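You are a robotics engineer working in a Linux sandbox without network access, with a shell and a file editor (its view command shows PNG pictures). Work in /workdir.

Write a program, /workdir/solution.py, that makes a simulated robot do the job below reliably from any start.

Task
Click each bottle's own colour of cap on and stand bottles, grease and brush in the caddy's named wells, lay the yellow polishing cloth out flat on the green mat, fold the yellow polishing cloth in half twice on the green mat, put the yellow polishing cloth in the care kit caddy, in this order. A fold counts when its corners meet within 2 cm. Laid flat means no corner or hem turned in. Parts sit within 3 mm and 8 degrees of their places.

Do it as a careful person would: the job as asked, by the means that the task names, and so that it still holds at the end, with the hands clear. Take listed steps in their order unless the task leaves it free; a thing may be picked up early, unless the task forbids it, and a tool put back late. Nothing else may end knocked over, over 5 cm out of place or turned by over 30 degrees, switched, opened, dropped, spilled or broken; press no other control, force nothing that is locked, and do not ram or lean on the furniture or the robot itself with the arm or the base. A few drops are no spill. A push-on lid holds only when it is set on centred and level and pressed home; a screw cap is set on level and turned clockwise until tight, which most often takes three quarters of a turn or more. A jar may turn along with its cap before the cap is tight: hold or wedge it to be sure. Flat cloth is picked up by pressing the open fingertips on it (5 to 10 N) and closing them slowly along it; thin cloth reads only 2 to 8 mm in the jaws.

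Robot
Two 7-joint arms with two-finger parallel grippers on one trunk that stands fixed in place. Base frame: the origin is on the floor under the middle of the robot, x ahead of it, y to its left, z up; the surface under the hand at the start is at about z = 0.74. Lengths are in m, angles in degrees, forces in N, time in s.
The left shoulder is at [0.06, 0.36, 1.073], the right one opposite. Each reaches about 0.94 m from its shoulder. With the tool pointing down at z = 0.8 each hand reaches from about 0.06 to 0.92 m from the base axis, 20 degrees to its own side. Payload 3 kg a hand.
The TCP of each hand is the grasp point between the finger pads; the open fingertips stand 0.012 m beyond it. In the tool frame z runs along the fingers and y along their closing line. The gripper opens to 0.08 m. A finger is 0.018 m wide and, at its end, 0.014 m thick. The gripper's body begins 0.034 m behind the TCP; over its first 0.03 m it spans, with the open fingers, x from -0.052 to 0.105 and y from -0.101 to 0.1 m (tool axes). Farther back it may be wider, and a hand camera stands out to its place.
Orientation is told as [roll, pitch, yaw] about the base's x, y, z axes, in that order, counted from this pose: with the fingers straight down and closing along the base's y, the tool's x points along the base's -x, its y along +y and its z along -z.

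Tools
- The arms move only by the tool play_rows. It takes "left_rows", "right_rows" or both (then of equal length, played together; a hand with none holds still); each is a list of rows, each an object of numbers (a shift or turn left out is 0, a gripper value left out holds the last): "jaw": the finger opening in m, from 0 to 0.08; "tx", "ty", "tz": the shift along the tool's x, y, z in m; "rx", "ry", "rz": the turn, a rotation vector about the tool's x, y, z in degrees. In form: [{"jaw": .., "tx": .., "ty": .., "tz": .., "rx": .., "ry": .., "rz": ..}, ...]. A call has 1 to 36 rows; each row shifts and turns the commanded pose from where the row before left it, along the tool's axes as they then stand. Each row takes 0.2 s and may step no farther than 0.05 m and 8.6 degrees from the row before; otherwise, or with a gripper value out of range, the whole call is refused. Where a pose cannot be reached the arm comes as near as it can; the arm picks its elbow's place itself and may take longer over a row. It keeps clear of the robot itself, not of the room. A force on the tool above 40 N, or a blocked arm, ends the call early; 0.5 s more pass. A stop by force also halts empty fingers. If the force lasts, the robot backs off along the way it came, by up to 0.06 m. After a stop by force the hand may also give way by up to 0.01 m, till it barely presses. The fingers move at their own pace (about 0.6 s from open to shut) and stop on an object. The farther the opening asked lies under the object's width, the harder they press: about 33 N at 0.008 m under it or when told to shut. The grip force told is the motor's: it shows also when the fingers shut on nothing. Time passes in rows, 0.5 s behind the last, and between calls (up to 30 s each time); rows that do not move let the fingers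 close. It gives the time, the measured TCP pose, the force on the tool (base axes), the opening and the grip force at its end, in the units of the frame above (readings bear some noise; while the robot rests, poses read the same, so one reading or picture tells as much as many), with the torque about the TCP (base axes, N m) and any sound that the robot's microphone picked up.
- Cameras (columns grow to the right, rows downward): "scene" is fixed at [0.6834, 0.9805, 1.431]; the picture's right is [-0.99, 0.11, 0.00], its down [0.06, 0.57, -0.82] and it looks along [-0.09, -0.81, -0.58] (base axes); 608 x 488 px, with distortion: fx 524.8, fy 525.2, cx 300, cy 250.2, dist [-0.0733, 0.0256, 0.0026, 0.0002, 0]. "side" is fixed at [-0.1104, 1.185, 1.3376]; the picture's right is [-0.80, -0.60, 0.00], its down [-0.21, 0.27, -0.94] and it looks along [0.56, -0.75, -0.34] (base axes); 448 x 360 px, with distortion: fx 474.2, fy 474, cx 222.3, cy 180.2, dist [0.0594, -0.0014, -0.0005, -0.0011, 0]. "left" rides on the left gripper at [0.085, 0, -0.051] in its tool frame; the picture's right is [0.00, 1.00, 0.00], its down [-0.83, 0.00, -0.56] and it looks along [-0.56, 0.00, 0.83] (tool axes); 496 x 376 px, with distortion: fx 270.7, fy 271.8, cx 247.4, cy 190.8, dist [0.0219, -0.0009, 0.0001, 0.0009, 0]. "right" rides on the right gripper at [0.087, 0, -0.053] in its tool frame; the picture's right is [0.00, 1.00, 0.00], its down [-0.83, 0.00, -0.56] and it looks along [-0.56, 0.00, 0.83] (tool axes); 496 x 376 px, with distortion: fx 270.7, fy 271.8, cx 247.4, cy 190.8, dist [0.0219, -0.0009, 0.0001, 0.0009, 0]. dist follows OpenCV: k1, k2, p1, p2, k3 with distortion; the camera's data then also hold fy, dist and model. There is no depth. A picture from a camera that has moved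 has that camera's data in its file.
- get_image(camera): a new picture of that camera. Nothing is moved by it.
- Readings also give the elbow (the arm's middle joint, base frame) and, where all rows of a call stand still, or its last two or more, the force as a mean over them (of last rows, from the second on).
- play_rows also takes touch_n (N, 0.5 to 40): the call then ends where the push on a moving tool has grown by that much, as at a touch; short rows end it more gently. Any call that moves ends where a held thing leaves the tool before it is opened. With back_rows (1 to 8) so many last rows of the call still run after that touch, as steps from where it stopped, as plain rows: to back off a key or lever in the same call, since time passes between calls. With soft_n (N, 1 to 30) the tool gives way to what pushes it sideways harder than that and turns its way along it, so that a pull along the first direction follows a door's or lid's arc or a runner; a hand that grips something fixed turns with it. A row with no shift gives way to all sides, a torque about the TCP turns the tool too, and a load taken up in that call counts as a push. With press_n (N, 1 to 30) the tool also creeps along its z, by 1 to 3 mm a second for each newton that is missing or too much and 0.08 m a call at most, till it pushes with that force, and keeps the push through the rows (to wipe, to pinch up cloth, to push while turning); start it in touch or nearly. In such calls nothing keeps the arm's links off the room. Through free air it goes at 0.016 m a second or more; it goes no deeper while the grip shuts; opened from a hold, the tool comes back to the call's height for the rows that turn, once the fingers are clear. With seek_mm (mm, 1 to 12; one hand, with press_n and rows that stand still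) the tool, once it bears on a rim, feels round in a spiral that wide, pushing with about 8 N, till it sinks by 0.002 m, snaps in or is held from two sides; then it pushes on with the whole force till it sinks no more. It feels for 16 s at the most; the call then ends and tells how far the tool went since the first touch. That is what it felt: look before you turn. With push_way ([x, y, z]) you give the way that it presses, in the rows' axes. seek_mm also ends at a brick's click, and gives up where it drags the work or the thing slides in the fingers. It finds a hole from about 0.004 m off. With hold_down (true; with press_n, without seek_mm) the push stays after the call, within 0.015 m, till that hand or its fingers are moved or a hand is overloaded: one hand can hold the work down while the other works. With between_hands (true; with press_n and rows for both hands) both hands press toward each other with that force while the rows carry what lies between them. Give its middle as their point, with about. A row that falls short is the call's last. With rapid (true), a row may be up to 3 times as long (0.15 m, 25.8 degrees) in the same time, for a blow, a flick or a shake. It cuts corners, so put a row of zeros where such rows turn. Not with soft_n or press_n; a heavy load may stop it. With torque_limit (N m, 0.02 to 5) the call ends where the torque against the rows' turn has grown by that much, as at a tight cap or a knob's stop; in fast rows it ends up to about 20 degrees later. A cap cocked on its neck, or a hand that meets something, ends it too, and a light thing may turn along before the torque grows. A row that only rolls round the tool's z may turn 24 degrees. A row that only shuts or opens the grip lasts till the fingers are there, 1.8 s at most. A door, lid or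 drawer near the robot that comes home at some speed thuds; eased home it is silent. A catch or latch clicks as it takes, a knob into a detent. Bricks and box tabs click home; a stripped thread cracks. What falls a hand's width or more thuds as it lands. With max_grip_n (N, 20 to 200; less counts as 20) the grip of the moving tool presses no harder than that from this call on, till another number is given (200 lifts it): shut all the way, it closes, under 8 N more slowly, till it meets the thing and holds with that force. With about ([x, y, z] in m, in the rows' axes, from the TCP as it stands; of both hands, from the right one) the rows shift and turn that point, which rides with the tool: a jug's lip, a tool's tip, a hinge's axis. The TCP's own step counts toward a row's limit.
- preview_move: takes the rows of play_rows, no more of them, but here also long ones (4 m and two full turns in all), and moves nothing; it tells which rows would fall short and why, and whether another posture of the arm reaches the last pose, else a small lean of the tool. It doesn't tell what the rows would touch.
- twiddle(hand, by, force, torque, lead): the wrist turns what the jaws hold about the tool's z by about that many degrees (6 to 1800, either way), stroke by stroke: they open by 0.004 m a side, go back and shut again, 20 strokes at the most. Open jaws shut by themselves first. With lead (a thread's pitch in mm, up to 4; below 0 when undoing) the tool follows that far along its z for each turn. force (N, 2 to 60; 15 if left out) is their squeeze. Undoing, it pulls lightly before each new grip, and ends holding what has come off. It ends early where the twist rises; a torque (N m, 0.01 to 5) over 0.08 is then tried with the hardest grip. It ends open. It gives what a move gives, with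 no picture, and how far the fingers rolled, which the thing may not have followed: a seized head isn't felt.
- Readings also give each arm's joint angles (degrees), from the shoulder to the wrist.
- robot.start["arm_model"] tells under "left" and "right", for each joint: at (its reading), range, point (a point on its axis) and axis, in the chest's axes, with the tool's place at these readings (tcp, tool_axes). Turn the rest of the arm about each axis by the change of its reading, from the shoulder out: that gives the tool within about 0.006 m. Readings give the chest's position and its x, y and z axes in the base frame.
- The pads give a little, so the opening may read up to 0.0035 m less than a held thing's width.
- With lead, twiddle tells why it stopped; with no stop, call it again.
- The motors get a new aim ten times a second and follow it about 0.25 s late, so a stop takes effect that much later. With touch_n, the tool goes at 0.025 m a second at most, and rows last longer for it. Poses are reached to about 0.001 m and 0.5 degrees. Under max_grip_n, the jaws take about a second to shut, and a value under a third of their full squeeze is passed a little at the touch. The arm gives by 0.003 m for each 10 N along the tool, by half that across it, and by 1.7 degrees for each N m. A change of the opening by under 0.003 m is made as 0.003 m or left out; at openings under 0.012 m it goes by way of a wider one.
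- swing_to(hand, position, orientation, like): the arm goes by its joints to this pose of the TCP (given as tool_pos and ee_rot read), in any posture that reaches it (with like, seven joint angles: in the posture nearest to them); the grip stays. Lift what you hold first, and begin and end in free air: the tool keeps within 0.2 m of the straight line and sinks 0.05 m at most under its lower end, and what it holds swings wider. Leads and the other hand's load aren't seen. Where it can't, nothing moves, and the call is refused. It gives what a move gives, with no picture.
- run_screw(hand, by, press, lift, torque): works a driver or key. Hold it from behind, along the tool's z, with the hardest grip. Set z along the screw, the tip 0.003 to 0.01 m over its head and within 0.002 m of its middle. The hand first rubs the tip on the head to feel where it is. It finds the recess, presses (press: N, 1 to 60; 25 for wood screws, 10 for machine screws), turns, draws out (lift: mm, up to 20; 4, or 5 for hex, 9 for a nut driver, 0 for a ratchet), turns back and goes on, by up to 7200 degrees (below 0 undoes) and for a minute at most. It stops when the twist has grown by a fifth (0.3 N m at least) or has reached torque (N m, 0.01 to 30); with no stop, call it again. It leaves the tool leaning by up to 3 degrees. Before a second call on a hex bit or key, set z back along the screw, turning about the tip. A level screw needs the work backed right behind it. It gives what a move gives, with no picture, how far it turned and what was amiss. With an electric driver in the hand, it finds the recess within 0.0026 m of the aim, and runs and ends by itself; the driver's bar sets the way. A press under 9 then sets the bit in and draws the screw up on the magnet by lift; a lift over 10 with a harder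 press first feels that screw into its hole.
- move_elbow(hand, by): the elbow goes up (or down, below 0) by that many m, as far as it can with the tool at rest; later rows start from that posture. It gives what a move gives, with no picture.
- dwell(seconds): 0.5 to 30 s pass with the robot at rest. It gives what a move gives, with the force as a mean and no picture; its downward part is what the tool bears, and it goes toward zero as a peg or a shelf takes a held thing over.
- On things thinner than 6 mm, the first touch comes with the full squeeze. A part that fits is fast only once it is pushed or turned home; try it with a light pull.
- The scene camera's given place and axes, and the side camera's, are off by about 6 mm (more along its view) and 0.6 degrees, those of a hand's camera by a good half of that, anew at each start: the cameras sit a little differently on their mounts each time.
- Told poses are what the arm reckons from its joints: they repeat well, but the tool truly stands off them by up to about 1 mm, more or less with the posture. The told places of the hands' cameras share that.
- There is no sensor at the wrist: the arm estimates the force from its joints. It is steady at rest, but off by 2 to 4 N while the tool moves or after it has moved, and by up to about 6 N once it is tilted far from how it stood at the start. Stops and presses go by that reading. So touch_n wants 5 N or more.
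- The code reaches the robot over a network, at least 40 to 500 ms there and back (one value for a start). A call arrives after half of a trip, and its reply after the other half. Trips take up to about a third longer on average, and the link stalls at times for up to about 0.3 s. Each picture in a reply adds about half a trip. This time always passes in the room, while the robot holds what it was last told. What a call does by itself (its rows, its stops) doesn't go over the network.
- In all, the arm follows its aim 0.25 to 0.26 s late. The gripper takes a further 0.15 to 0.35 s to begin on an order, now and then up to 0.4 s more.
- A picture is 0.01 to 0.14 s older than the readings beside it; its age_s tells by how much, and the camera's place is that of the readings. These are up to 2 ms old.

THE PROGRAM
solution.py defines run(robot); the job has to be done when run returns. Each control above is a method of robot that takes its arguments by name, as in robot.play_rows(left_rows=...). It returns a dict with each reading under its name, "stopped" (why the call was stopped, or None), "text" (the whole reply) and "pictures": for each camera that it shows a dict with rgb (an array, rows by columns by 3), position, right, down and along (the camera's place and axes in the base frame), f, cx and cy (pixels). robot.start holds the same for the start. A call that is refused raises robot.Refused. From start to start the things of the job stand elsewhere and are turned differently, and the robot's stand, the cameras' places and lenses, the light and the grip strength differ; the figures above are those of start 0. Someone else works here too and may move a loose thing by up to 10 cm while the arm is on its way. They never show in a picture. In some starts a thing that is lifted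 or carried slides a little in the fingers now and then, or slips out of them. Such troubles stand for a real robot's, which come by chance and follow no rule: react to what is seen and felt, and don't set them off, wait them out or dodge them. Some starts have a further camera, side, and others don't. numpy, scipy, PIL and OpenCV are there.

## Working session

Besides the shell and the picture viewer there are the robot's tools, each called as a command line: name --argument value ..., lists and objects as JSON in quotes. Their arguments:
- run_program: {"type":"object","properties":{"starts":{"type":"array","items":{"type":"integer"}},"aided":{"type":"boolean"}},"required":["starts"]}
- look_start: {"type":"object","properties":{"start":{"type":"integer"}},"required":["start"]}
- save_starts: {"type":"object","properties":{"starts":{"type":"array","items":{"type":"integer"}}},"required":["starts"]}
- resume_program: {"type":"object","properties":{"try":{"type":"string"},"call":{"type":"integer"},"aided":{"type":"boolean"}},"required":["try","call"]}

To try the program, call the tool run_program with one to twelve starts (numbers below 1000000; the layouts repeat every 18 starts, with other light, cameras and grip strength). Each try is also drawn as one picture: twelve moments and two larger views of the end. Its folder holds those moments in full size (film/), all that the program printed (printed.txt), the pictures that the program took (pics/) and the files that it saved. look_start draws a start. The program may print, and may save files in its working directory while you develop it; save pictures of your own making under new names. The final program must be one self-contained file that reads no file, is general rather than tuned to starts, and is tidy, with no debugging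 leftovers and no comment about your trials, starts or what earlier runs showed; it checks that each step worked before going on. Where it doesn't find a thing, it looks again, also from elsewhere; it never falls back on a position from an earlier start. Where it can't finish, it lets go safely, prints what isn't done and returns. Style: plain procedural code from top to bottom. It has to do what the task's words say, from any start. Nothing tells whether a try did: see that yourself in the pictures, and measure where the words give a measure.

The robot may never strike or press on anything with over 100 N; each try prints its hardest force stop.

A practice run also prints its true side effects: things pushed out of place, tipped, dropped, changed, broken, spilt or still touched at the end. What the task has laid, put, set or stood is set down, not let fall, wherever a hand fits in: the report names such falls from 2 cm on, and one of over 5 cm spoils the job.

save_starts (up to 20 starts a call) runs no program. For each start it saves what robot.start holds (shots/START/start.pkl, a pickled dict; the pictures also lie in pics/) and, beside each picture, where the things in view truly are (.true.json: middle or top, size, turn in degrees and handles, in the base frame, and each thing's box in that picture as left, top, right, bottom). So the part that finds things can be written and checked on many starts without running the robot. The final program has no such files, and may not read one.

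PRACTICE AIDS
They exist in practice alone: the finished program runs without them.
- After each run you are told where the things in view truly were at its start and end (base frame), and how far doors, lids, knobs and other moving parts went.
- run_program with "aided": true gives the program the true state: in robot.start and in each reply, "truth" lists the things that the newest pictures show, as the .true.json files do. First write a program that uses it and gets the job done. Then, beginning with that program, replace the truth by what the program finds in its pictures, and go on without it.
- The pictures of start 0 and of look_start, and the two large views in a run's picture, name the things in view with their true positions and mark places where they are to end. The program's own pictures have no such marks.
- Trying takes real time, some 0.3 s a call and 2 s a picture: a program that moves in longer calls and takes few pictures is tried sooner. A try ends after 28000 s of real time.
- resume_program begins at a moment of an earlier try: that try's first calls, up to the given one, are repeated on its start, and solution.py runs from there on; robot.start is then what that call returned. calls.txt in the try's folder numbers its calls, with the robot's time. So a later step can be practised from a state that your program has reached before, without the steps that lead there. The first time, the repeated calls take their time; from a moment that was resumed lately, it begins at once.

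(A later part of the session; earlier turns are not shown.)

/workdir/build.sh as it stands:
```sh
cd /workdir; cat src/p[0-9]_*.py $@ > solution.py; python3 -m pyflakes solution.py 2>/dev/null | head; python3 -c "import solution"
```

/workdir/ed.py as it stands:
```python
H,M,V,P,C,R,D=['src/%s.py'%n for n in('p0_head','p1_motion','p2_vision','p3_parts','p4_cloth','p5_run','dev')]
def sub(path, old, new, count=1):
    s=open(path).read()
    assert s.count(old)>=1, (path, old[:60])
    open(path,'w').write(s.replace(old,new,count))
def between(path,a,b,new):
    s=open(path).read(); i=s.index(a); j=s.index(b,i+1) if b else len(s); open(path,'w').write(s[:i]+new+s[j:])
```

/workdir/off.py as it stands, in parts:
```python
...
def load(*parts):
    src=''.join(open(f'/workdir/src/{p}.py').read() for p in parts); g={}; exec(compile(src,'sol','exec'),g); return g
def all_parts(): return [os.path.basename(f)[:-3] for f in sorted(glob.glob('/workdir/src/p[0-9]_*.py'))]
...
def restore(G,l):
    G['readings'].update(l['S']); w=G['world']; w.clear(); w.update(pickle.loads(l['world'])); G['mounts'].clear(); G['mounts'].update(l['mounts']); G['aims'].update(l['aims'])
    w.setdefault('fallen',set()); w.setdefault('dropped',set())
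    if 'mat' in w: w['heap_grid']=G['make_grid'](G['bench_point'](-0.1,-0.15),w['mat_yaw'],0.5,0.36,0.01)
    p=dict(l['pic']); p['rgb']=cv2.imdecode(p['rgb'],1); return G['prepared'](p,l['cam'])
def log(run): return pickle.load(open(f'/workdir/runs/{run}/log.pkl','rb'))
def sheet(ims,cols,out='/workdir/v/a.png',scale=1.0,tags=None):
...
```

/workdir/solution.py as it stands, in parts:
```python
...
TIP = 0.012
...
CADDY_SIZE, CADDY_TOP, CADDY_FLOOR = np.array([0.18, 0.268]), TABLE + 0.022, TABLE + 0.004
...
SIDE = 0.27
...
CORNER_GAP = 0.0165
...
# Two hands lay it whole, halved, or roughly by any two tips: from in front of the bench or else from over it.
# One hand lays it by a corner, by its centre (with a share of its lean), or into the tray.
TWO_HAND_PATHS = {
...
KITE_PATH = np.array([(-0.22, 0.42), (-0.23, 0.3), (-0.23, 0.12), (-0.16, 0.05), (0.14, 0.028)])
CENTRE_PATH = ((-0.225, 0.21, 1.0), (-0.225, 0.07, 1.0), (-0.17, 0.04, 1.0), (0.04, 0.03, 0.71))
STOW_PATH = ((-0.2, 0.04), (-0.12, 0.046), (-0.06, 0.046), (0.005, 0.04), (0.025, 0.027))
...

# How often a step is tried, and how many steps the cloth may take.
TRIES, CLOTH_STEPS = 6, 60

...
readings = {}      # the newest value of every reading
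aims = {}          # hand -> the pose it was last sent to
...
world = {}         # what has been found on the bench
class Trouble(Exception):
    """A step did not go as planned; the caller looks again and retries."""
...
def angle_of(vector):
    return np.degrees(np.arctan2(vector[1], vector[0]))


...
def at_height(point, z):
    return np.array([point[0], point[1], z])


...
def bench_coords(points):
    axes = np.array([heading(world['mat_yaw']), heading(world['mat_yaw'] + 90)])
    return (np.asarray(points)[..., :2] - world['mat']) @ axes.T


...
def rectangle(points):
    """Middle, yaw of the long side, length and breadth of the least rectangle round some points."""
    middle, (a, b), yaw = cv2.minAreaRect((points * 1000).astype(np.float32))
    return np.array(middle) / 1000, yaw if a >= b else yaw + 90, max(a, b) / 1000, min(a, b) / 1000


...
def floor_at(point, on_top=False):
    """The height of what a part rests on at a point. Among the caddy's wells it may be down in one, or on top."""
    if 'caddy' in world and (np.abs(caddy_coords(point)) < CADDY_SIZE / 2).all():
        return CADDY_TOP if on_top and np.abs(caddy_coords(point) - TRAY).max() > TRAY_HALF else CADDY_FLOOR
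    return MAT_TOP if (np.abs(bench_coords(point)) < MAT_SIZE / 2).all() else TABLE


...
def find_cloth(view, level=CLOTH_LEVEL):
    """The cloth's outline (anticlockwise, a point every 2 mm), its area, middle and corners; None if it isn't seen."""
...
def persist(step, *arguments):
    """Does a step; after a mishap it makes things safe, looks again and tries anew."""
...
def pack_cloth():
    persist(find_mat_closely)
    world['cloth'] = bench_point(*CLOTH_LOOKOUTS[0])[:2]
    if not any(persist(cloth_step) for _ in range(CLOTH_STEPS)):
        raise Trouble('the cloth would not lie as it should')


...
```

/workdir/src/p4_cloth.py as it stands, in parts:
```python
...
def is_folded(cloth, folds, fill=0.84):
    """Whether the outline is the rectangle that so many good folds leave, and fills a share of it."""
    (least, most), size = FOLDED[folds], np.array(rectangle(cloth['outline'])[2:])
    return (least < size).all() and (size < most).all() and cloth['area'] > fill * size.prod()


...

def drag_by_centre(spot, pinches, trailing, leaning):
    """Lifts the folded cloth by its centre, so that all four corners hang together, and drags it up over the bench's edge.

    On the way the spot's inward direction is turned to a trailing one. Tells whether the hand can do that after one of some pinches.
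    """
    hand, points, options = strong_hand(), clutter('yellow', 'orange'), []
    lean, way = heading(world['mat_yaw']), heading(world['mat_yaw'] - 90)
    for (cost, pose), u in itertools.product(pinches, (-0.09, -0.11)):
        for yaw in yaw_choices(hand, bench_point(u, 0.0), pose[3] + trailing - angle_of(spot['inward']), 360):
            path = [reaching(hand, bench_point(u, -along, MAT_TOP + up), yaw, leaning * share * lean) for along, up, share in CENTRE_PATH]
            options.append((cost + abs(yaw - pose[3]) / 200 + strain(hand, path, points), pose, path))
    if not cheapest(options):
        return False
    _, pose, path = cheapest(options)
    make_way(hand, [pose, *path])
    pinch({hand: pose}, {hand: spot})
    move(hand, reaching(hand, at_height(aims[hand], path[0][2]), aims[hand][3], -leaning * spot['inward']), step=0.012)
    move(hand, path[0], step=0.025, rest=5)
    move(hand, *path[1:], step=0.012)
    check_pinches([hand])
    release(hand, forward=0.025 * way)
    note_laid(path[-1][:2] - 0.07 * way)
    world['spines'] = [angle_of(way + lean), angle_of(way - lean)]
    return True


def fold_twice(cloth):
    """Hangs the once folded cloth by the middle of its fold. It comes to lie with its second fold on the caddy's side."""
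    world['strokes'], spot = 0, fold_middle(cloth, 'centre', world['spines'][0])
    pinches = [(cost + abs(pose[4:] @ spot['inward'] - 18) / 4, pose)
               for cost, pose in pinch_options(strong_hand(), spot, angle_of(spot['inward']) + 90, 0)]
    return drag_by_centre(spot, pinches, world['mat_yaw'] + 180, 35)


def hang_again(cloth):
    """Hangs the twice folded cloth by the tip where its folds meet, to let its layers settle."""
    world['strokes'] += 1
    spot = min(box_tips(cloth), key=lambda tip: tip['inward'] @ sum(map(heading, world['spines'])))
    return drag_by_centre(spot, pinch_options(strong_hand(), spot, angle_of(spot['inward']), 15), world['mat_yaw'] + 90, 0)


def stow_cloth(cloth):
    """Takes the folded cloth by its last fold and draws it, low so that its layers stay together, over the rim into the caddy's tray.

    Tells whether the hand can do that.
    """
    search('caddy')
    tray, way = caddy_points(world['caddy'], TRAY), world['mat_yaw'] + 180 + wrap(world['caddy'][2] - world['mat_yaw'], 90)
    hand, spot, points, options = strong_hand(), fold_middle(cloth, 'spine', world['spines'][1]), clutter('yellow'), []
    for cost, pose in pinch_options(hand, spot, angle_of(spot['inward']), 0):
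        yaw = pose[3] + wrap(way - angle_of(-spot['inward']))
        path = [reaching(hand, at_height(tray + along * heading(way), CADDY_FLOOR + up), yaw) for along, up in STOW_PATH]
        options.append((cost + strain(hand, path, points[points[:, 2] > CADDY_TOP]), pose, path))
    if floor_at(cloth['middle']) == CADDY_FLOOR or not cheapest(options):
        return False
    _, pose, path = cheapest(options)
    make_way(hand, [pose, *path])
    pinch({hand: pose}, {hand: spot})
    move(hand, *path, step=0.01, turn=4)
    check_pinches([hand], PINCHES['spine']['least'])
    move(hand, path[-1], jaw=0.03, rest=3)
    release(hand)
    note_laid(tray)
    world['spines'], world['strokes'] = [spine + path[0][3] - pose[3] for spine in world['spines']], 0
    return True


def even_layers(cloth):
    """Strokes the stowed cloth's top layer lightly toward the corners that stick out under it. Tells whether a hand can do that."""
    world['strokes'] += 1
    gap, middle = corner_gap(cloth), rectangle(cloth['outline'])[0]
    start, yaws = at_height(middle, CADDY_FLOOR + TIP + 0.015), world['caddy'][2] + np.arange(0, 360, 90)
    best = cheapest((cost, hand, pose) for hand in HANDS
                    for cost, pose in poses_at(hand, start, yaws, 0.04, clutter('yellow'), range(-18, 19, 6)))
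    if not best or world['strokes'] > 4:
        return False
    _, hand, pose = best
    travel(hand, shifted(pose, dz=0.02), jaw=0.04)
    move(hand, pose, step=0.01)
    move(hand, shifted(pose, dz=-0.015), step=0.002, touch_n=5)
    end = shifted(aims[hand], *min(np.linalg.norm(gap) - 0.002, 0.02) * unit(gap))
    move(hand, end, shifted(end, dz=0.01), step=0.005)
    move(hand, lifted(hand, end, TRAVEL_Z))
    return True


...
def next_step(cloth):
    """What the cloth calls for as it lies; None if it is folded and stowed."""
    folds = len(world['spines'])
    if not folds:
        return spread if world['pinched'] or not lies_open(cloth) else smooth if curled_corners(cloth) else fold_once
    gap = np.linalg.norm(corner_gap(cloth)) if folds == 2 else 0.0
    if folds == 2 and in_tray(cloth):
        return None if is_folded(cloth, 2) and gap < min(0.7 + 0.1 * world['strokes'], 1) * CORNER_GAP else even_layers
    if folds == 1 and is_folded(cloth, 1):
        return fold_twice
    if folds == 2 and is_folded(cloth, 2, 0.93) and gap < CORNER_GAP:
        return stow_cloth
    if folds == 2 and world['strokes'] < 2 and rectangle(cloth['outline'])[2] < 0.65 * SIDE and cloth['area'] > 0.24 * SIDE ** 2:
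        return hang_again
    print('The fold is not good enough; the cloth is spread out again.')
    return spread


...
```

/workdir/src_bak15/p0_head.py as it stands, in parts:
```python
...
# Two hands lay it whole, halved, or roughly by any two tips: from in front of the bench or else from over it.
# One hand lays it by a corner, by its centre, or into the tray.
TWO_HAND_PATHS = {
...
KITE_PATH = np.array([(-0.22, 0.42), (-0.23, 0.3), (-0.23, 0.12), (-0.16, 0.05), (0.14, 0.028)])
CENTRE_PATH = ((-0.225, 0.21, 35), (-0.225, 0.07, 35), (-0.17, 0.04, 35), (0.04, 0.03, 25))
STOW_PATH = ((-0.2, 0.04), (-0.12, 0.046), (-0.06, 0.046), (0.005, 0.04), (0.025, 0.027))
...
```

View /workdir/v/a.png

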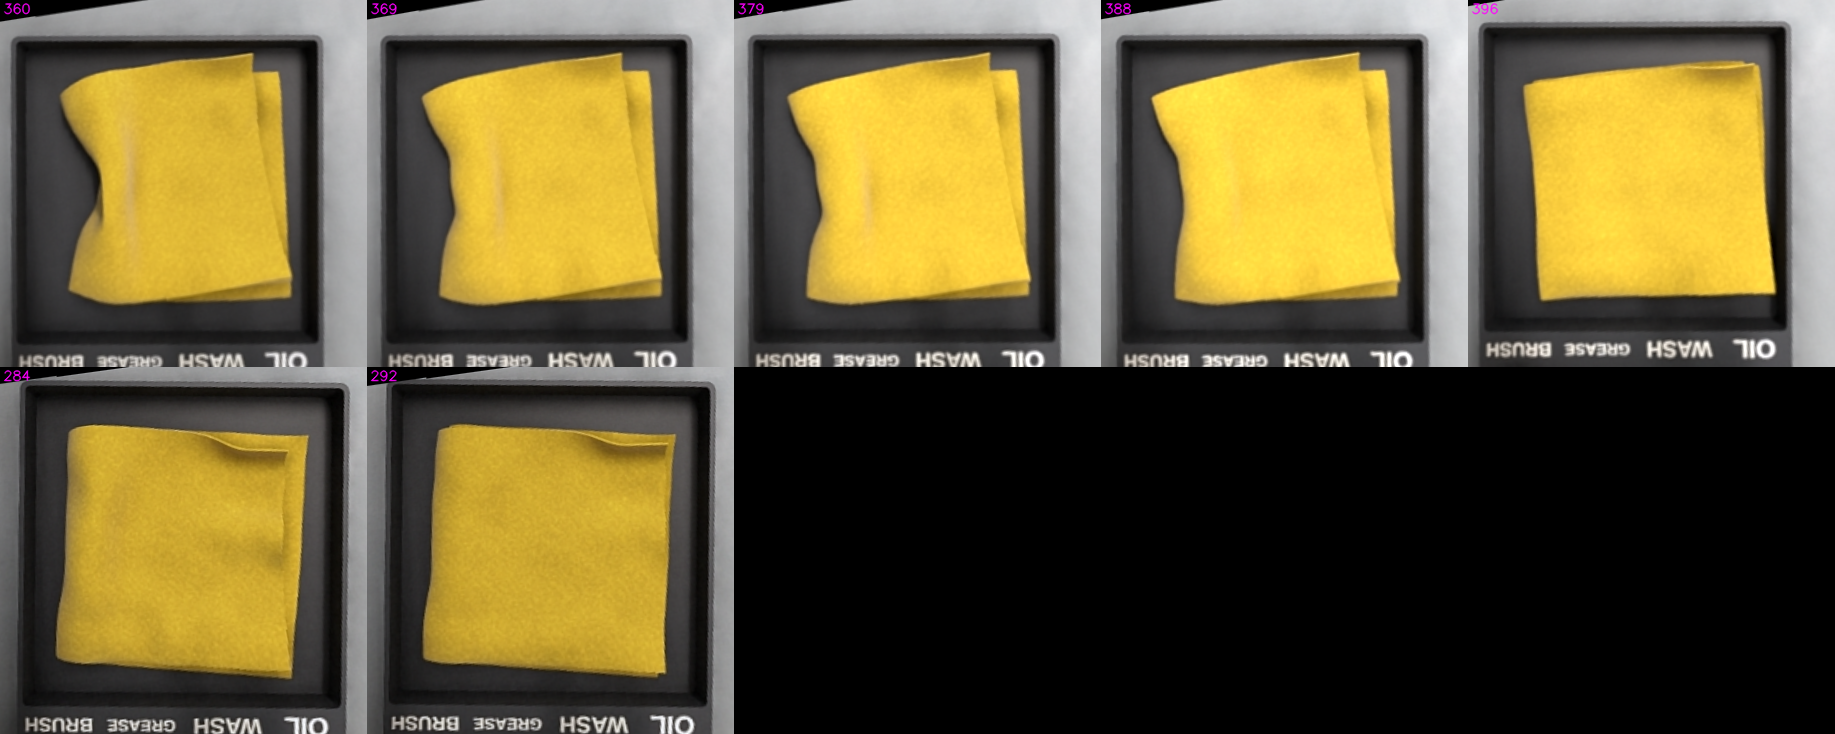

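```bash
cd /workdir && cat > e1.py <<'E'
from ed import *
old=open('src_bak15/p4_cloth.py').read(); old=old[old.index('def fold_twice(cloth):'):old.index('def stow_cloth(cloth):')]
between(C,'def drag_by_centre(','def stow_cloth(cloth):',old)
sub(C,"    world['spines'] = [angle_of(way + lean), angle_of(way - lean)]\n","    world['spines'], world['strokes'] = [angle_of(way + lean), angle_of(way - lean)], 0\n")
sub(H,"CENTRE_PATH = ((-0.225, 0.21, 1.0), (-0.225, 0.07, 1.0), (-0.17, 0.04, 1.0), (0.04, 0.03, 0.71))","CENTRE_PATH = ((-0.225, 0.21, 35), (-0.225, 0.07, 35), (-0.17, 0.04, 35), (0.04, 0.03, 25))")
sub(H,"by its centre (with a share of its lean), or","by its centre, or")
sub(C,'''    if folds == 2 and is_folded(cloth, 2, 0.93) and gap < CORNER_GAP:
        return stow_cloth
    if folds == 2 and world['strokes'] < 2 and rectangle(cloth['outline'])[2] < 0.65 * SIDE and cloth['area'] > 0.24 * SIDE ** 2:
        return hang_again
''','''    if folds == 2 and is_folded(cloth, 2, 0.905 if world['strokes'] else 0.93) and gap < CORNER_GAP:
        return stow_cloth
    if folds == 2 and rectangle(cloth['outline'])[2] < 0.6 * SIDE and cloth['area'] > 0.24 * SIDE ** 2 and gap < 2 * CORNER_GAP:
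        return even_layers
''')
sub(C,"Strokes the stowed cloth's top layer","Strokes the folded cloth's top layer")
sub(C,"at_height(middle, CADDY_FLOOR + TIP + 0.015)","at_height(middle, floor_at(middle) + TIP + 0.015)")
sub(H,"""# How often a step is tried, and how many steps the cloth may take.
TRIES, CLOTH_STEPS = 6, 60""","""# How often a step is tried, and after how many seconds the cloth is given up.
TRIES, PATIENCE = 6, 1230""")
sub(R,"""    if not any(persist(cloth_step) for _ in range(CLOTH_STEPS)):
        raise Trouble('the cloth would not lie as it should')
""","""    while not persist(cloth_step):
        if readings['t'] > PATIENCE:
            raise Trouble('the cloth would not lie as it should')
""")
sub(D," hang_again","")
E
PYTHONPATH=. python3 e1.py && cat > t83.py <<'E'
from off import *
G=load(*all_parts()); globals().update(G)
for run,k in (('074_start66',51),('074_start61',66),('074_start67',102),('074_start67',70),('074_start55',81)):
    L=log(run); v=restore(G,L[k]); cl=find_cloth(v); world['strokes']=0; world['eye']=v['at']
    def mv(h,*p,**k): aims[h]=p[-1]; print('    ',h,[np.r_[bench_coords(q),q[2:]].round(3).tolist() for q in p[:1]],k)
    G['move']=mv; G['travel']=mv
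    s=next_step(cl); print(run,k,s.__name__)
    if s.__name__=='even_layers': print(s(cl))
E
python3 t83.py | cut -c1-130 | head -36; bash build.sh; python3 -c "import solution"; grep -c "hang_again\|CLOTH_STEPS" solution.py; awk 'length>140' solution.py
```

```text
074_start66 51 even_layers
     left [[-0.097, 0.02, 0.789, -44.697, 0.0, 0.0]] {'jaw': 0.04}
     left [[-0.097, 0.02, 0.769, -44.697, 0.0, 0.0]] {'step': 0.01}
     left [[-0.097, 0.02, 0.754, -44.697, 0.0, 0.0]] {'step': 0.002, 'touch_n': 5}
     left [[-0.077, 0.022, 0.754, -44.697, 0.0, 0.0]] {'step': 0.005}
     left [[-0.077, 0.022, 0.9, -44.697, 0.0, 0.0]] {}
True
074_start61 66 even_layers
     left [[-0.085, 0.02, 0.789, 45.746, 0.0, 0.0]] {'jaw': 0.04}
     left [[-0.085, 0.02, 0.769, 45.746, 0.0, 0.0]] {'step': 0.01}
     left [[-0.085, 0.02, 0.754, 45.746, 0.0, 0.0]] {'step': 0.002, 'touch_n': 5}
     left [[-0.065, 0.019, 0.754, 45.746, 0.0, 0.0]] {'step': 0.005}
     left [[-0.065, 0.019, 0.9, 45.746, 0.0, 0.0]] {}
True
074_start67 102 even_layers
     right [[-0.09, 0.023, 0.789, 0.263, 0.0, 0.0]] {'jaw': 0.04}
     right [[-0.09, 0.023, 0.769, 0.263, 0.0, 0.0]] {'step': 0.01}
     right [[-0.09, 0.023, 0.754, 0.263, 0.0, 0.0]] {'step': 0.002, 'touch_n': 5}
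     right [[-0.073, 0.023, 0.754, 0.263, 0.0, 0.0]] {'step': 0.005}
     right [[-0.073, 0.023, 0.9, 0.263, 0.0, 0.0]] {}
True
074_start67 70 even_layers
     right [[-0.078, 0.022, 0.789, 0.263, 0.0, 0.0]] {'jaw': 0.04}
     right [[-0.078, 0.022, 0.769, 0.263, 0.0, 0.0]] {'step': 0.01}
     right [[-0.078, 0.022, 0.754, 0.263, 0.0, 0.0]] {'step': 0.002, 'touch_n': 5}
     right [[-0.098, 0.02, 0.754, 0.263, 0.0, 0.0]] {'step': 0.005}
     right [[-0.098, 0.02, 0.9, 0.263, 0.0, 0.0]] {}
True
074_start55 81 even_layers
     left [[-0.098, 0.016, 0.789, -44.597, 0.0, 0.0]] {'jaw': 0.04}
     left [[-0.098, 0.016, 0.769, -44.597, 0.0, 0.0]] {'step': 0.01}
     left [[-0.098, 0.016, 0.754, -44.597, 0.0, 0.0]] {'step': 0.002, 'touch_n': 5}
     left [[-0.106, 0.012, 0.754, -44.597, 0.0, 0.0]] {'step': 0.005}
     left [[-0.106, 0.012, 0.9, -44.597, 0.0, 0.0]] {}
True
0
```

```bash
cd /workdir && sed -i 's/and gap < 2 \* CORNER_GAP:/and gap < 1.7 * CORNER_GAP:/' src/p4_cloth.py && bash build.sh && python3 -c "import solution" && awk 'length>140' solution.py; cp solution.py sol_076.py; sed 's/^TRIES, PATIENCE = 6, 1230/TRIES, PATIENCE = 6, 5000/' solution.py > sol_final.py; diff solution.py sol_final.py
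```

```text
97c97
< TRIES, PATIENCE = 6, 1230
---
> TRIES, PATIENCE = 6, 5000
```

run_program --starts '[132,133,134,135,136,137,138,139,140,141]' --aided false

```text
start 132: the program ran to its end; ended at 607 s after 315 calls; force stops 0; side effects: none; picture: runs/076_start132/film.png
truly, at the start (base frame, m): oil bottle middle [0.664, 0.022, 0.784], turned 11.0 degrees; wash bottle middle [0.75, -0.044, 0.789], turned 21.0 degrees; grease tub middle [0.636, 0.086, 0.759], turned -133.0 degrees; chain brush middle [0.582, 0.144, 0.758], turned -174.0 degrees; bottle cap middle [0.518, 0.196, 0.75], turned -165.0 degrees; bottle cap middle [0.418, 0.189, 0.75], turned 37.0 degrees; yellow polishing cloth middle [0.642, -0.204, 0.756], its own corners [[0.623, -0.229, 0.741], [0.576, -0.149, 0.741], [0.638, -0.253, 0.779], [0.732, -0.318, 0.741]], 28% lying open; green mat top [0.78, 0.309, 0.742], turned 135.0 degrees; care kit caddy top [0.448, 0.05, 0.744], turned -135.0 degrees; care kit caddy middle [0.479, 0.019, 0.751], turned -135.0 degrees
truly, at the end (base frame, m): oil bottle middle [0.596, 0.0, 0.788], turned 20.0 degrees; wash bottle middle [0.565, -0.032, 0.793], turned 32.0 degrees; grease tub middle [0.532, -0.065, 0.763], turned -168.0 degrees; chain brush middle [0.5, -0.097, 0.762], turned -135.0 degrees; bottle cap middle [0.596, 0.0, 0.826], turned -155.0 degrees; bottle cap middle [0.565, -0.032, 0.836], turned -63.0 degrees; yellow polishing cloth middle [0.453, 0.054, 0.749], its own corners [[0.451, 0.145, 0.749], [0.452, 0.146, 0.751], [0.448, 0.145, 0.751], [0.45, 0.148, 0.748]], 26% lying open; green mat top [0.78, 0.309, 0.742], turned 135.0 degrees; care kit caddy top [0.448, 0.05, 0.744], turned -135.0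 degrees; care kit caddy middle [0.479, 0.019, 0.751], turned -135.0 degrees; orange t-shirt middle [0.87, 0.019, 0.762], its own corners (two of the hem, then the upper outer ends) [[0.889, 0.071, 0.743], [0.871, 0.012, 0.742], [0.803, 0.039, 0.741], [0.982, -0.032, 0.741]], the middle of its top edge [0.862, -0.038, 0.742], 22% lying open
A step went wrong: the grease does not go into its well.

start 133: the program ran to its end; ended at 729 s after 350 calls; force stops 0; side effects: none; picture: runs/076_start133/film.png
truly, at the start (base frame, m): oil bottle middle [0.652, 0.134, 0.784], turned 133.0 degrees; wash bottle middle [0.695, 0.043, 0.789], turned 23.0 degrees; grease tub middle [0.584, 0.177, 0.759], turned -141.0 degrees; chain brush middle [0.506, 0.232, 0.758], turned -135.0 degrees; bottle cap middle [0.546, 0.283, 0.75], turned -92.0 degrees; bottle cap middle [0.485, 0.319, 0.75], turned -60.0 degrees; yellow polishing cloth middle [0.647, -0.129, 0.755], its own corners [[0.639, -0.154, 0.741], [0.584, -0.071, 0.741], [0.601, -0.197, 0.752], [0.744, -0.243, 0.741]], 30% lying open; green mat top [0.744, 0.415, 0.742], turned 135.0 degrees; care kit caddy top [0.413, 0.156, 0.744], turned -135.0 degrees; care kit caddy middle [0.443, 0.125, 0.751], turned -135.0 degrees
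truly, at the end (base frame, m): oil bottle middle [0.558, 0.106, 0.788], turned 133.0 degrees; wash bottle middle [0.529, 0.075, 0.793], turned 32.0 degrees; grease tub middle [0.495, 0.043, 0.763], turned -101.0 degrees; chain brush middle [0.464, 0.01, 0.762], turned -135.0 degrees; bottle cap middle [0.558, 0.106, 0.826], turned -96.0 degrees; bottle cap middle [0.529, 0.075, 0.836], turned -30.0 degrees; yellow polishing cloth middle [0.418, 0.159, 0.75], its own corners [[0.423, 0.248, 0.745], [0.418, 0.25, 0.745], [0.415, 0.247, 0.766], [0.423, 0.251, 0.753]], 25% lying open; green mat top [0.744, 0.415, 0.742], turned 135.0 degrees; care kit caddy top [0.412, 0.157, 0.744], turned -135.0 degrees; care kit caddy middle [0.443, 0.126, 0.751], turned -135.0 degrees; orange t-shirt middle [0.834, 0.125, 0.762], its own corners (two of the hem, then the upper outer ends) [[0.854, 0.177, 0.743], [0.836, 0.118, 0.742], [0.768, 0.145, 0.741], [0.947, 0.074, 0.741]], the middle of its top edge [0.827, 0.068, 0.742], 22% lying open
A step went wrong: the oil cap is not in the fingers.
A step went wrong: the fingers did not get hold of the cloth.

start 134: the program ran to its end; ended at 672 s after 321 calls; force stops 0; side effects: none; picture: runs/076_start134/film.png
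truly, at the start (base frame, m): oil bottle middle [0.642, 0.052, 0.784], turned -144.0 degrees; wash bottle middle [0.589, -0.037, 0.789], turned 43.0 degrees; grease tub middle [0.595, 0.087, 0.759], turned 49.0 degrees; chain brush middle [0.538, 0.159, 0.758], turned 99.0 degrees; bottle cap middle [0.506, 0.215, 0.75], turned -51.0 degrees; bottle cap middle [0.685, -0.041, 0.75], turned -105.0 degrees; yellow polishing cloth middle [0.689, -0.172, 0.754], its own corners [[0.671, -0.208, 0.741], [0.602, -0.151, 0.742], [0.738, -0.158, 0.76], [0.832, -0.204, 0.741]], 23% lying open; green mat top [0.744, 0.345, 0.742], turned 135.0 degrees; care kit caddy top [0.413, 0.085, 0.744], turned -135.0 degrees; care kit caddy middle [0.443, 0.054, 0.751], turned -135.0 degrees
truly, at the end (base frame, m): oil bottle middle [0.554, 0.028, 0.788], turned -84.0 degrees; wash bottle middle [0.525, -0.001, 0.793], turned 42.0 degrees; grease tub middle [0.49, -0.034, 0.763], turned 48.0 degrees; chain brush middle [0.459, -0.065, 0.762], turned 45.0 degrees; bottle cap middle [0.554, 0.028, 0.826], turned 19.0 degrees; bottle cap middle [0.525, -0.001, 0.836], turned -106.0 degrees; yellow polishing cloth middle [0.414, 0.083, 0.748], its own corners [[0.405, 0.174, 0.751], [0.413, 0.176, 0.75], [0.407, 0.175, 0.747], [0.406, 0.176, 0.745]], 26% lying open; green mat top [0.744, 0.345, 0.742], turned 135.0 degrees; care kit caddy top [0.409, 0.081, 0.744], turned -136.0 degrees; care kit caddy middle [0.439, 0.049, 0.751], turned -136.0 degrees; orange t-shirt middle [0.834, 0.054, 0.762], its own corners (two of the hem, then the upper outer ends) [[0.854, 0.106, 0.743], [0.836, 0.047, 0.742], [0.768, 0.075, 0.741], [0.947, 0.004, 0.741]], the middle of its top edge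 [0.827, -0.003, 0.742], 22% lying open
A step went wrong: the fingers did not get hold of the cloth.

start 135: the program ran to its end; ended at 493 s after 245 calls; force stops 0; side effects: none; picture: runs/076_start135/film.png
truly, at the start (base frame, m): oil bottle middle [0.638, 0.045, 0.784], turned -149.0 degrees; wash bottle middle [0.67, -0.01, 0.789], turned 141.0 degrees; grease tub middle [0.559, 0.144, 0.759], turned -133.0 degrees; chain brush middle [0.502, 0.206, 0.758], turned -125.0 degrees; bottle cap middle [0.429, 0.244, 0.75], turned -125.0 degrees; bottle cap middle [0.448, 0.289, 0.75], turned 98.0 degrees; yellow polishing cloth middle [0.673, -0.14, 0.756], its own corners [[0.665, -0.172, 0.743], [0.608, -0.092, 0.741], [0.655, -0.192, 0.755], [0.769, -0.245, 0.741]], 27% lying open; green mat top [0.744, 0.345, 0.742], turned 135.0 degrees; care kit caddy top [0.413, 0.085, 0.744], turned -135.0 degrees; care kit caddy middle [0.443, 0.054, 0.751], turned -135.0 degrees; orange t-shirt middle [0.834, 0.054, 0.762], its own corners (two of the hem, then the upper outer ends) [[0.854, 0.106, 0.743], [0.836, 0.047, 0.742], [0.768, 0.075, 0.741], [0.947, 0.004, 0.741]], the middle of its top edge [0.827, -0.003, 0.742], 22% lying open
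truly, at the end (base frame, m): oil bottle middle [0.56, 0.034, 0.788], turned -148.0 degrees; wash bottle middle [0.528, 0.005, 0.793], turned 172.0 degrees; grease tub middle [0.495, -0.029, 0.763], turned -100.0 degrees; chain brush middle [0.464, -0.06, 0.762], turned -135.0 degrees; bottle cap middle [0.56, 0.034, 0.826], turned -73.0 degrees; bottle cap middle [0.528, 0.005, 0.836], turned 138.0 degrees; yellow polishing cloth middle [0.415, 0.09, 0.748], its own corners [[0.413, 0.185, 0.749], [0.409, 0.178, 0.752], [0.415, 0.182, 0.745], [0.415, 0.182, 0.747]], 25% lying open; green mat top [0.744, 0.345, 0.742], turned 135.0 degrees; care kit caddy top [0.413, 0.085, 0.744], turned -135.0 degrees; care kit caddy middle [0.443, 0.054, 0.751], turned -135.0 degrees; orange t-shirt middle [0.834, 0.054, 0.762], its own corners (two of the hem, then the upper outer ends) [[0.854, 0.106, 0.743], [0.836, 0.047, 0.742], [0.768, 0.075, 0.741], [0.947, 0.004, 0.741]], the middle of its top edge [0.827, -0.003, 0.742], 22% lying open
A step went wrong: stopped in row 2 (right hand): the held thing left the tool; the commanded pose is now the measured one.

start 136: the program ran to its end; ended at 624 s after 288 calls; force stops 0; side effects: none; picture: runs/076_start136/film.png
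truly, at the start (base frame, m): oil bottle middle [0.734, 0.008, 0.784], turned -174.0 degrees; wash bottle middle [0.757, -0.062, 0.789], turned -47.0 degrees; grease tub middle [0.537, 0.142, 0.759], turned 44.0 degrees; chain brush middle [0.639, -0.057, 0.758], turned 139.0 degrees; bottle cap middle [0.598, 0.125, 0.75], turned 86.0 degrees; bottle cap middle [0.5, 0.235, 0.75], turned -71.0 degrees; yellow polishing cloth middle [0.672, -0.214, 0.757], its own corners [[0.653, -0.246, 0.741], [0.596, -0.171, 0.741], [0.606, -0.268, 0.791], [0.78, -0.315, 0.741]], 30% lying open; green mat top [0.78, 0.309, 0.742], turned 135.0 degrees; care kit caddy top [0.448, 0.05, 0.744], turned -135.0 degrees; care kit caddy middle [0.479, 0.019, 0.751], turned -135.0 degrees; orange t-shirt middle [0.87, 0.019, 0.762], its own corners (two of the hem, then the upper outer ends) [[0.889, 0.071, 0.743], [0.871, 0.012, 0.742], [0.803, 0.039, 0.741], [0.982, -0.032, 0.741]], the middle of its top edge [0.862, -0.038, 0.742], 22% lying open
truly, at the end (base frame, m): oil bottle middle [0.596, 0.0, 0.788], turned -164.0 degrees; wash bottle middle [0.564, -0.03, 0.793], turned -37.0 degrees; grease tub middle [0.531, -0.064, 0.763], turned 47.0 degrees; chain brush middle [0.499, -0.096, 0.762], turned 45.0 degrees; bottle cap middle [0.596, 0.0, 0.826], turned 96.0 degrees; bottle cap middle [0.564, -0.03, 0.836], turned -111.0 degrees; yellow polishing cloth middle [0.451, 0.056, 0.749], its own corners [[0.451, 0.15, 0.754], [0.448, 0.147, 0.752], [0.448, 0.145, 0.745], [0.447, 0.142, 0.761]], 25% lying open; green mat top [0.78, 0.309, 0.742], turned 135.0 degrees; care kit caddy top [0.448, 0.05, 0.744], turned -135.0 degrees; care kit caddy middle [0.479, 0.019,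 0.751], turned -135.0 degrees; orange t-shirt middle [0.87, 0.019, 0.762], its own corners (two of the hem, then the upper outer ends) [[0.889, 0.071, 0.743], [0.871, 0.012, 0.742], [0.803, 0.039, 0.741], [0.982, -0.032, 0.741]], the middle of its top edge [0.862, -0.038, 0.742], 22% lying open
A step went wrong: the grease is not in the fingers.
A step went wrong: the fingers did not get hold of the cloth.

start 137: the program ran to its end; ended at 1276 s after 559 calls; force stops 0; side effects: none; picture: runs/076_start137/film.png
truly, at the start (base frame, m): oil bottle middle [0.704, -0.027, 0.784], turned -23.0 degrees; wash bottle middle [0.605, 0.097, 0.789], turned -91.0 degrees; grease tub middle [0.55, 0.141, 0.759], turned -150.0 degrees; chain brush middle [0.425, 0.254, 0.758], turned -126.0 degrees; bottle cap middle [0.43, 0.321, 0.75], turned 114.0 degrees; bottle cap middle [0.51, 0.227, 0.75], turned -150.0 degrees; yellow polishing cloth middle [0.63, -0.138, 0.756], its own corners [[0.626, -0.165, 0.741], [0.549, -0.096, 0.741], [0.623, -0.193, 0.755], [0.717, -0.242, 0.741]], 27% lying open; green mat top [0.709, 0.38, 0.742], turned 135.0 degrees; care kit caddy top [0.377, 0.121, 0.744], turned -135.0 degrees; care kit caddy middle [0.408, 0.09, 0.751], turned -135.0 degrees; orange t-shirt middle [0.799, 0.089, 0.762], its own corners (two of the hem, then the upper outer ends) [[0.818, 0.141, 0.743], [0.8, 0.082, 0.742], [0.732, 0.11, 0.741], [0.911, 0.039, 0.741]], the middle of its top edge [0.792, 0.032, 0.742], 22% lying open
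truly, at the end (base frame, m): oil bottle middle [0.524, 0.071, 0.788], turned -4.0 degrees; wash bottle middle [0.494, 0.04, 0.793], turned -101.0 degrees; grease tub middle [0.461, 0.006, 0.763], turned -150.0 degrees; chain brush middle [0.43, -0.026, 0.762], turned -135.0 degrees; bottle cap middle [0.524, 0.071, 0.826], turned 101.0 degrees; bottle cap middle [0.494, 0.04, 0.836], turned -161.0 degrees; yellow polishing cloth middle [0.65, 0.333, 0.744], its own corners [[0.837, 0.327, 0.759], [0.64, 0.141, 0.743], [0.459, 0.343, 0.749], [0.666, 0.524, 0.743]], 98% lying open; green mat top [0.709, 0.38, 0.742], turned 135.0 degrees; care kit caddy top [0.377, 0.121, 0.744], turned -135.0 degrees; orange t-shirt middle [0.799, 0.09, 0.762], its own corners (two of the hem, then the upper outer ends) [[0.818, 0.141, 0.743], [0.8, 0.082, 0.742], [0.732, 0.11, 0.741], [0.911, 0.039, 0.741]], the middle of its top edge [0.792, 0.032, 0.742], 22% lying open; care kit caddy middle [0.408, 0.09, 0.751], turned -135.0 degrees; folded orange t-shirt middle [0.94, 0.648, 0.792], turned -135.0 degrees; folded orange t-shirt middle [0.949, 0.638, 0.771], turned -134.0 degrees; folded orange t-shirt middle [0.945, 0.646, 0.75], turned -136.0 degrees
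A step went wrong: the fingers did not get hold of the cloth.
A step went wrong: the fingers did not get hold of the cloth.
Gave up, as the cloth would not lie as it should. Not done: lay the cloth flat and fold it; fold the cloth again; put the cloth in the caddy.

start 138: the program ran to its end; ended at 550 s after 276 calls; force stops 0; side effects: none; picture: runs/076_start138/film.png
truly, at the start (base frame, m): oil bottle middle [0.651, 0.013, 0.784], turned 159.0 degrees; wash bottle middle [0.751, -0.056, 0.789], turned -61.0 degrees; grease tub middle [0.556, 0.151, 0.759], turned -121.0 degrees; chain brush middle [0.485, 0.186, 0.758], turned -128.0 degrees; bottle cap middle [0.463, 0.269, 0.75], turned -4.0 degrees; bottle cap middle [0.506, 0.243, 0.75], turned 83.0 degrees; yellow polishing cloth middle [0.653, -0.166, 0.755], its own corners [[0.621, -0.195, 0.742], [0.581, -0.117, 0.741], [0.66, -0.214, 0.77], [0.754, -0.271, 0.741]], 27% lying open; green mat top [0.744, 0.345, 0.742], turned 135.0 degrees; care kit caddy top [0.413, 0.085, 0.744], turned -135.0 degrees; care kit caddy middle [0.443, 0.054, 0.751], turned -135.0 degrees; orange t-shirt middle [0.834, 0.054, 0.762], its own corners (two of the hem, then the upper outer ends) [[0.854, 0.106, 0.743], [0.836, 0.047, 0.742], [0.768, 0.075, 0.741], [0.947, 0.004, 0.741]], the middle of its top edge [0.827, -0.003, 0.742], 22% lying open
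truly, at the end (base frame, m): oil bottle middle [0.559, 0.035, 0.788], turned 167.0 degrees; wash bottle middle [0.529, 0.004, 0.793], turned -54.0 degrees; grease tub middle [0.495, -0.029, 0.763], turned -131.0 degrees; chain brush middle [0.464, -0.06, 0.762], turned -135.0 degrees; bottle cap middle [0.559, 0.035, 0.826], turned 15.0 degrees; bottle cap middle [0.529, 0.004, 0.836], turned 50.0 degrees; yellow polishing cloth middle [0.412, 0.089, 0.749], its own corners [[0.414, 0.182, 0.75], [0.416, 0.181, 0.753], [0.412, 0.179, 0.752], [0.417, 0.183, 0.748]], 25% lying open; green mat top [0.744, 0.345, 0.742], turned 135.0 degrees; care kit caddy top [0.413, 0.085, 0.744], turned -135.0 degrees; care kit caddy middle [0.443, 0.054, 0.751], turned -135.0 degrees; orange t-shirt middle [0.834, 0.054, 0.762], its own corners (two of the hem, then the upper outer ends) [[0.854, 0.106, 0.743], [0.836, 0.047, 0.742], [0.768, 0.075, 0.741], [0.947, 0.004, 0.741]], the middle of its top edge [0.827, -0.003, 0.742], 22% lying open
A step went wrong: the fingers did not get hold of the cloth.

start 139: the program ran to its end; ended at 750 s after 354 calls; force stops 0; side effects: none; picture: runs/076_start139/film.png
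truly, at the start (base frame, m): oil bottle middle [0.501, -0.307, 0.784], turned -174.0 degrees; wash bottle middle [0.473, -0.364, 0.789], turned -130.0 degrees; grease tub middle [0.489, -0.241, 0.759], turned -170.0 degrees; chain brush middle [0.474, -0.086, 0.758], turned 170.0 degrees; bottle cap middle [0.519, -0.046, 0.75], turned -172.0 degrees; bottle cap middle [0.519, -0.176, 0.75], turned 72.0 degrees; yellow polishing cloth middle [0.362, -0.442, 0.755], its own corners [[0.345, -0.456, 0.741], [0.361, -0.363, 0.741], [0.28, -0.47, 0.767], [0.361, -0.592, 0.741]], 29% lying open; green mat top [0.77, -0.182, 0.742], turned 90.0 degrees; care kit caddy top [0.352, -0.131, 0.744], turned -180.0 degrees; care kit caddy middle [0.352, -0.175, 0.751], turned -180.0 degrees; orange t-shirt middle [0.628, -0.452, 0.762], its own corners (two of the hem, then the upper outer ends) [[0.679, -0.428, 0.743], [0.624, -0.458, 0.742], [0.596, -0.39, 0.741], [0.672, -0.567, 0.741]], the middle of its top edge [0.583, -0.487, 0.742], 22% lying open
truly, at the end (base frame, m): oil bottle middle [0.42, -0.271, 0.788], turned 176.0 degrees; wash bottle middle [0.377, -0.271, 0.793], turned -120.0 degrees; grease tub middle [0.33, -0.271, 0.763], turned -130.0 degrees; chain brush middle [0.286, -0.273, 0.762], turned -179.0 degrees; bottle cap middle [0.42, -0.271, 0.826], turned -130.0 degrees; bottle cap middle [0.377, -0.271, 0.836], turned 41.0 degrees; yellow polishing cloth middle [0.359, -0.131, 0.75], its own corners [[0.412, -0.074, 0.771], [0.422, -0.068, 0.745], [0.42, -0.066, 0.746], [0.419, -0.066, 0.756]], 25% lying open; green mat top [0.77, -0.182, 0.742], turned 90.0 degrees; care kit caddy top [0.352, -0.132, 0.744], turned -180.0 degrees; care kit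 caddy middle [0.352, -0.175, 0.751], turned -180.0 degrees; orange t-shirt middle [0.628, -0.452, 0.762], its own corners (two of the hem, then the upper outer ends) [[0.679, -0.428, 0.743], [0.624, -0.458, 0.742], [0.596, -0.39, 0.741], [0.672, -0.567, 0.741]], the middle of its top edge [0.583, -0.487, 0.742], 22% lying open
A step went wrong: the oil cap is not in the fingers.
A step went wrong: the fingers did not get hold of the cloth.
A step went wrong: the fingers did not get hold of the cloth.

start 140: the program ran to its end; ended at 1017 s after 512 calls; force stops 0; side effects: none; picture: runs/076_start140/film.png
truly, at the start (base frame, m): oil bottle middle [0.715, 0.007, 0.784], turned 80.0 degrees; wash bottle middle [0.691, -0.056, 0.789], turned 99.0 degrees; grease tub middle [0.651, 0.05, 0.759], turned -123.0 degrees; chain brush middle [0.572, 0.123, 0.758], turned -148.0 degrees; bottle cap middle [0.525, 0.181, 0.75], turned 134.0 degrees; bottle cap middle [0.487, 0.212, 0.75], turned -76.0 degrees; yellow polishing cloth middle [0.728, -0.231, 0.755], its own corners [[0.716, -0.258, 0.747], [0.664, -0.17, 0.741], [0.699, -0.286, 0.743], [0.821, -0.345, 0.744]], 28% lying open; green mat top [0.78, 0.309, 0.742], turned 135.0 degrees; care kit caddy top [0.448, 0.05, 0.744], turned -135.0 degrees; care kit caddy middle [0.479, 0.019, 0.751], turned -135.0 degrees; orange t-shirt middle [0.87, 0.019, 0.762], its own corners (two of the hem, then the upper outer ends) [[0.889, 0.071, 0.743], [0.871, 0.012, 0.742], [0.803, 0.039, 0.741], [0.982, -0.032, 0.741]], the middle of its top edge [0.862, -0.038, 0.742], 22% lying open
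truly, at the end (base frame, m): oil bottle middle [0.6, -0.007, 0.788], turned 85.0 degrees; wash bottle middle [0.569, -0.038, 0.793], turned 108.0 degrees; grease tub middle [0.537, -0.072, 0.763], turned -99.0 degrees; chain brush middle [0.504, -0.103, 0.762], turned -134.0 degrees; bottle cap middle [0.6, -0.007, 0.826], turned 129.0 degrees; bottle cap middle [0.569, -0.038, 0.836], turned -128.0 degrees; yellow polishing cloth middle [0.455, 0.049, 0.748], its own corners [[0.453, 0.143, 0.752], [0.45, 0.139, 0.753], [0.456, 0.141, 0.745], [0.453, 0.14, 0.749]], 26% lying open; green mat top [0.78, 0.309, 0.742], turned 135.0 degrees; care kit caddy top [0.453, 0.043, 0.744], turned -135.0 degrees; care kit caddy middle [0.484, 0.012, 0.751], turned -135.0 degrees; orange t-shirt middle [0.87, 0.019, 0.762], its own corners (two of the hem, then the upper outer ends) [[0.889, 0.071, 0.743], [0.871, 0.012, 0.742], [0.803, 0.039, 0.741], [0.982, -0.032, 0.741]], the middle of its top edge [0.862, -0.038, 0.742], 22% lying open
A step went wrong: stopped in row 5 (left hand): the held thing left the tool; the commanded pose is now the measured one.
A step went wrong: the brush is not in the fingers.
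A step went wrong: stopped in row 4 (left hand): the held thing left the tool; the commanded pose is now the measured one.
A step went wrong: the grease has slipped.
While making things safe: stopped in row 1 (left hand): the held thing left the tool; the commanded pose is now the measured one.
A step went wrong: the fingers did not get hold of the cloth.

start 141: the program ran to its end; ended at 517 s after 269 calls; force stops 0; side effects: none; picture: runs/076_start141/film.png
truly, at the start (base frame, m): oil bottle middle [0.653, 0.024, 0.784], turned 35.0 degrees; wash bottle middle [0.618, 0.067, 0.789], turned -144.0 degrees; grease tub middle [0.582, 0.127, 0.759], turned 175.0 degrees; chain brush middle [0.53, 0.18, 0.758], turned -37.0 degrees; bottle cap middle [0.452, 0.286, 0.75], turned 135.0 degrees; bottle cap middle [0.397, 0.3, 0.75], turned -141.0 degrees; yellow polishing cloth middle [0.607, -0.068, 0.754], its own corners [[0.597, -0.087, 0.741], [0.541, -0.014, 0.741], [0.631, -0.115, 0.772], [0.674, -0.189, 0.741]], 26% lying open; green mat top [0.709, 0.38, 0.742], turned 135.0 degrees; care kit caddy top [0.377, 0.121, 0.744], turned -135.0 degrees; care kit caddy middle [0.408, 0.09, 0.751], turned -135.0 degrees; orange t-shirt middle [0.799, 0.089, 0.762], its own corners (two of the hem, then the upper outer ends) [[0.818, 0.141, 0.743], [0.8, 0.082, 0.742], [0.732, 0.11, 0.741], [0.911, 0.039, 0.741]], the middle of its top edge [0.792, 0.032, 0.742], 22% lying open
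truly, at the end (base frame, m): oil bottle middle [0.524, 0.069, 0.788], turned 45.0 degrees; wash bottle middle [0.493, 0.039, 0.793], turned -154.0 degrees; grease tub middle [0.461, 0.007, 0.763], turned -135.0 degrees; chain brush middle [0.43, -0.025, 0.762], turned -135.0 degrees; bottle cap middle [0.524, 0.069, 0.826], turned 126.0 degrees; bottle cap middle [0.493, 0.039, 0.836], turned 169.0 degrees; yellow polishing cloth middle [0.383, 0.124, 0.748], its own corners [[0.376, 0.215, 0.754], [0.38, 0.218, 0.75], [0.38, 0.217, 0.748], [0.374, 0.216, 0.745]], 26% lying open; green mat top [0.709, 0.38, 0.742], turned 135.0 degrees; care kit caddy top [0.377, 0.121, 0.744], turned -135.0 degrees; care kit caddy middle [0.408, 0.09, 0.751], turned -135.0 degrees; orange t-shirt middle [0.799, 0.089, 0.762], its own corners (two of the hem, then the upper outer ends) [[0.818, 0.141, 0.743], [0.8, 0.082, 0.742], [0.732, 0.11, 0.741], [0.911, 0.039, 0.741]], the middle of its top edge [0.792, 0.032, 0.742], 22% lying open
```

```bash
cd /workdir && cp sol_final.py solution.py
```

```text
(no output)
```

```bash
cd /workdir && cat > t84.py <<'E'
from off import *
import itertools
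C={132:[[0.451,0.145,0.749],[0.452,0.146,0.751],[0.448,0.145,0.751],[0.45,0.148,0.748]],133:[[0.423,0.248,0.745],[0.418,0.25,0.745],[0.415,0.247,0.766],[0.423,0.251,0.753]],
134:[[0.405,0.174,0.751],[0.413,0.176,0.75],[0.407,0.175,0.747],[0.406,0.176,0.745]],135:[[0.413,0.185,0.749],[0.409,0.178,0.752],[0.415,0.182,0.745],[0.415,0.182,0.747]],
136:[[0.451,0.15,0.754],[0.448,0.147,0.752],[0.448,0.145,0.745],[0.447,0.142,0.761]],138:[[0.414,0.182,0.75],[0.416,0.181,0.753],[0.412,0.179,0.752],[0.417,0.183,0.748]],
139:[[0.412,-0.074,0.771],[0.422,-0.068,0.745],[0.42,-0.066,0.746],[0.419,-0.066,0.756]],140:[[0.453,0.143,0.752],[0.45,0.139,0.753],[0.456,0.141,0.745],[0.453,0.14,0.749]],
141:[[0.376,0.215,0.754],[0.38,0.218,0.75],[0.38,0.217,0.748],[0.374,0.216,0.745]]}
P={132:((0.479,0.019,-135),[(0.596,0),(0.565,-0.032),(0.532,-0.065),(0.5,-0.097)]),133:((0.443,0.126,-135),[(0.558,0.106),(0.529,0.075),(0.495,0.043),(0.464,0.01)]),
134:((0.439,0.049,-136),[(0.554,0.028),(0.525,-0.001),(0.49,-0.034),(0.459,-0.065)]),135:((0.443,0.054,-135),[(0.56,0.034),(0.528,0.005),(0.495,-0.029),(0.464,-0.06)]),
136:((0.479,0.019,-135),[(0.596,0),(0.564,-0.03),(0.531,-0.064),(0.499,-0.096)]),138:((0.443,0.054,-135),[(0.559,0.035),(0.529,0.004),(0.495,-0.029),(0.464,-0.06)]),
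139:((0.352,-0.175,-180),[(0.42,-0.271),(0.377,-0.271),(0.33,-0.271),(0.286,-0.273)]),140:((0.484,0.012,-135),[(0.6,-0.007),(0.569,-0.038),(0.537,-0.072),(0.504,-0.103)]),
141:((0.408,0.09,-135),[(0.524,0.069),(0.493,0.039),(0.461,0.007),(0.43,-0.025)])}
G=load(*all_parts())
for s,c in C.items():
    c=np.array(c); (x,y,a),ps=P[s]
    e=[round(1000*G['distance'](G['caddy_points'](np.array([x,y,a+180]),G['WELLS'][n]),p),1) for n,p in zip(('oil','wash','grease','brush'),ps)]
    print(s,'gap from above %.0f, in 3D %.0f'%tuple(1000*max(np.linalg.norm((a-b)[:k]) for a,b in itertools.combinations(c,2)) for k in (2,3)),'wells',e)
ims=[cv2.imread(sorted(glob.glob(f'runs/076_start{s}/pics/*t.png'),key=lambda f:int(os.path.basename(f).split('_')[0]))[-1])[...,::-1] for s in range(132,142)]
sheet(ims,4,tags=list(range(132,142)))
E
python3 t84.py; diff solution.py sol_076.py; python3 -c "import solution; print(solution.PATIENCE)"; grep -nE "open\(|pickle|truth|import " solution.py | grep -v lies_open
```

```text
132 gap from above 4, in 3D 5 wells [1.9, 2.1, 2.3, 2.5]
133 gap from above 9, in 3D 22 wells [0.8, 2.1, 0.9, 2.5]
134 gap from above 8, in 3D 9 wells [0.3, 2.5, 1.2, 2.6]
135 gap from above 8, in 3D 10 wells [2.0, 0.7, 0.9, 1.6]
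136 gap from above 9, in 3D 16 wells [1.9, 0.7, 0.9, 1.1]
138 gap from above 6, in 3D 8 wells [0.9, 1.5, 0.9, 1.6]
139 gap from above 12, in 3D 28 wells [1.0, 1.2, 1.4, 3.7]
140 gap from above 6, in 3D 10 wells [0.9, 0.7, 2.3, 1.1]
141 gap from above 6, in 3D 9 wells [2.0, 1.6, 1.8, 2.7]
97c97
< TRIES, PATIENCE = 6, 5000
---
> TRIES, PATIENCE = 6, 1230
5000
6:import itertools
8:import cv2
9:import numpy as np
10:from scipy.optimize import least_squares
11:from scipy.spatial.transform import Rotation
```

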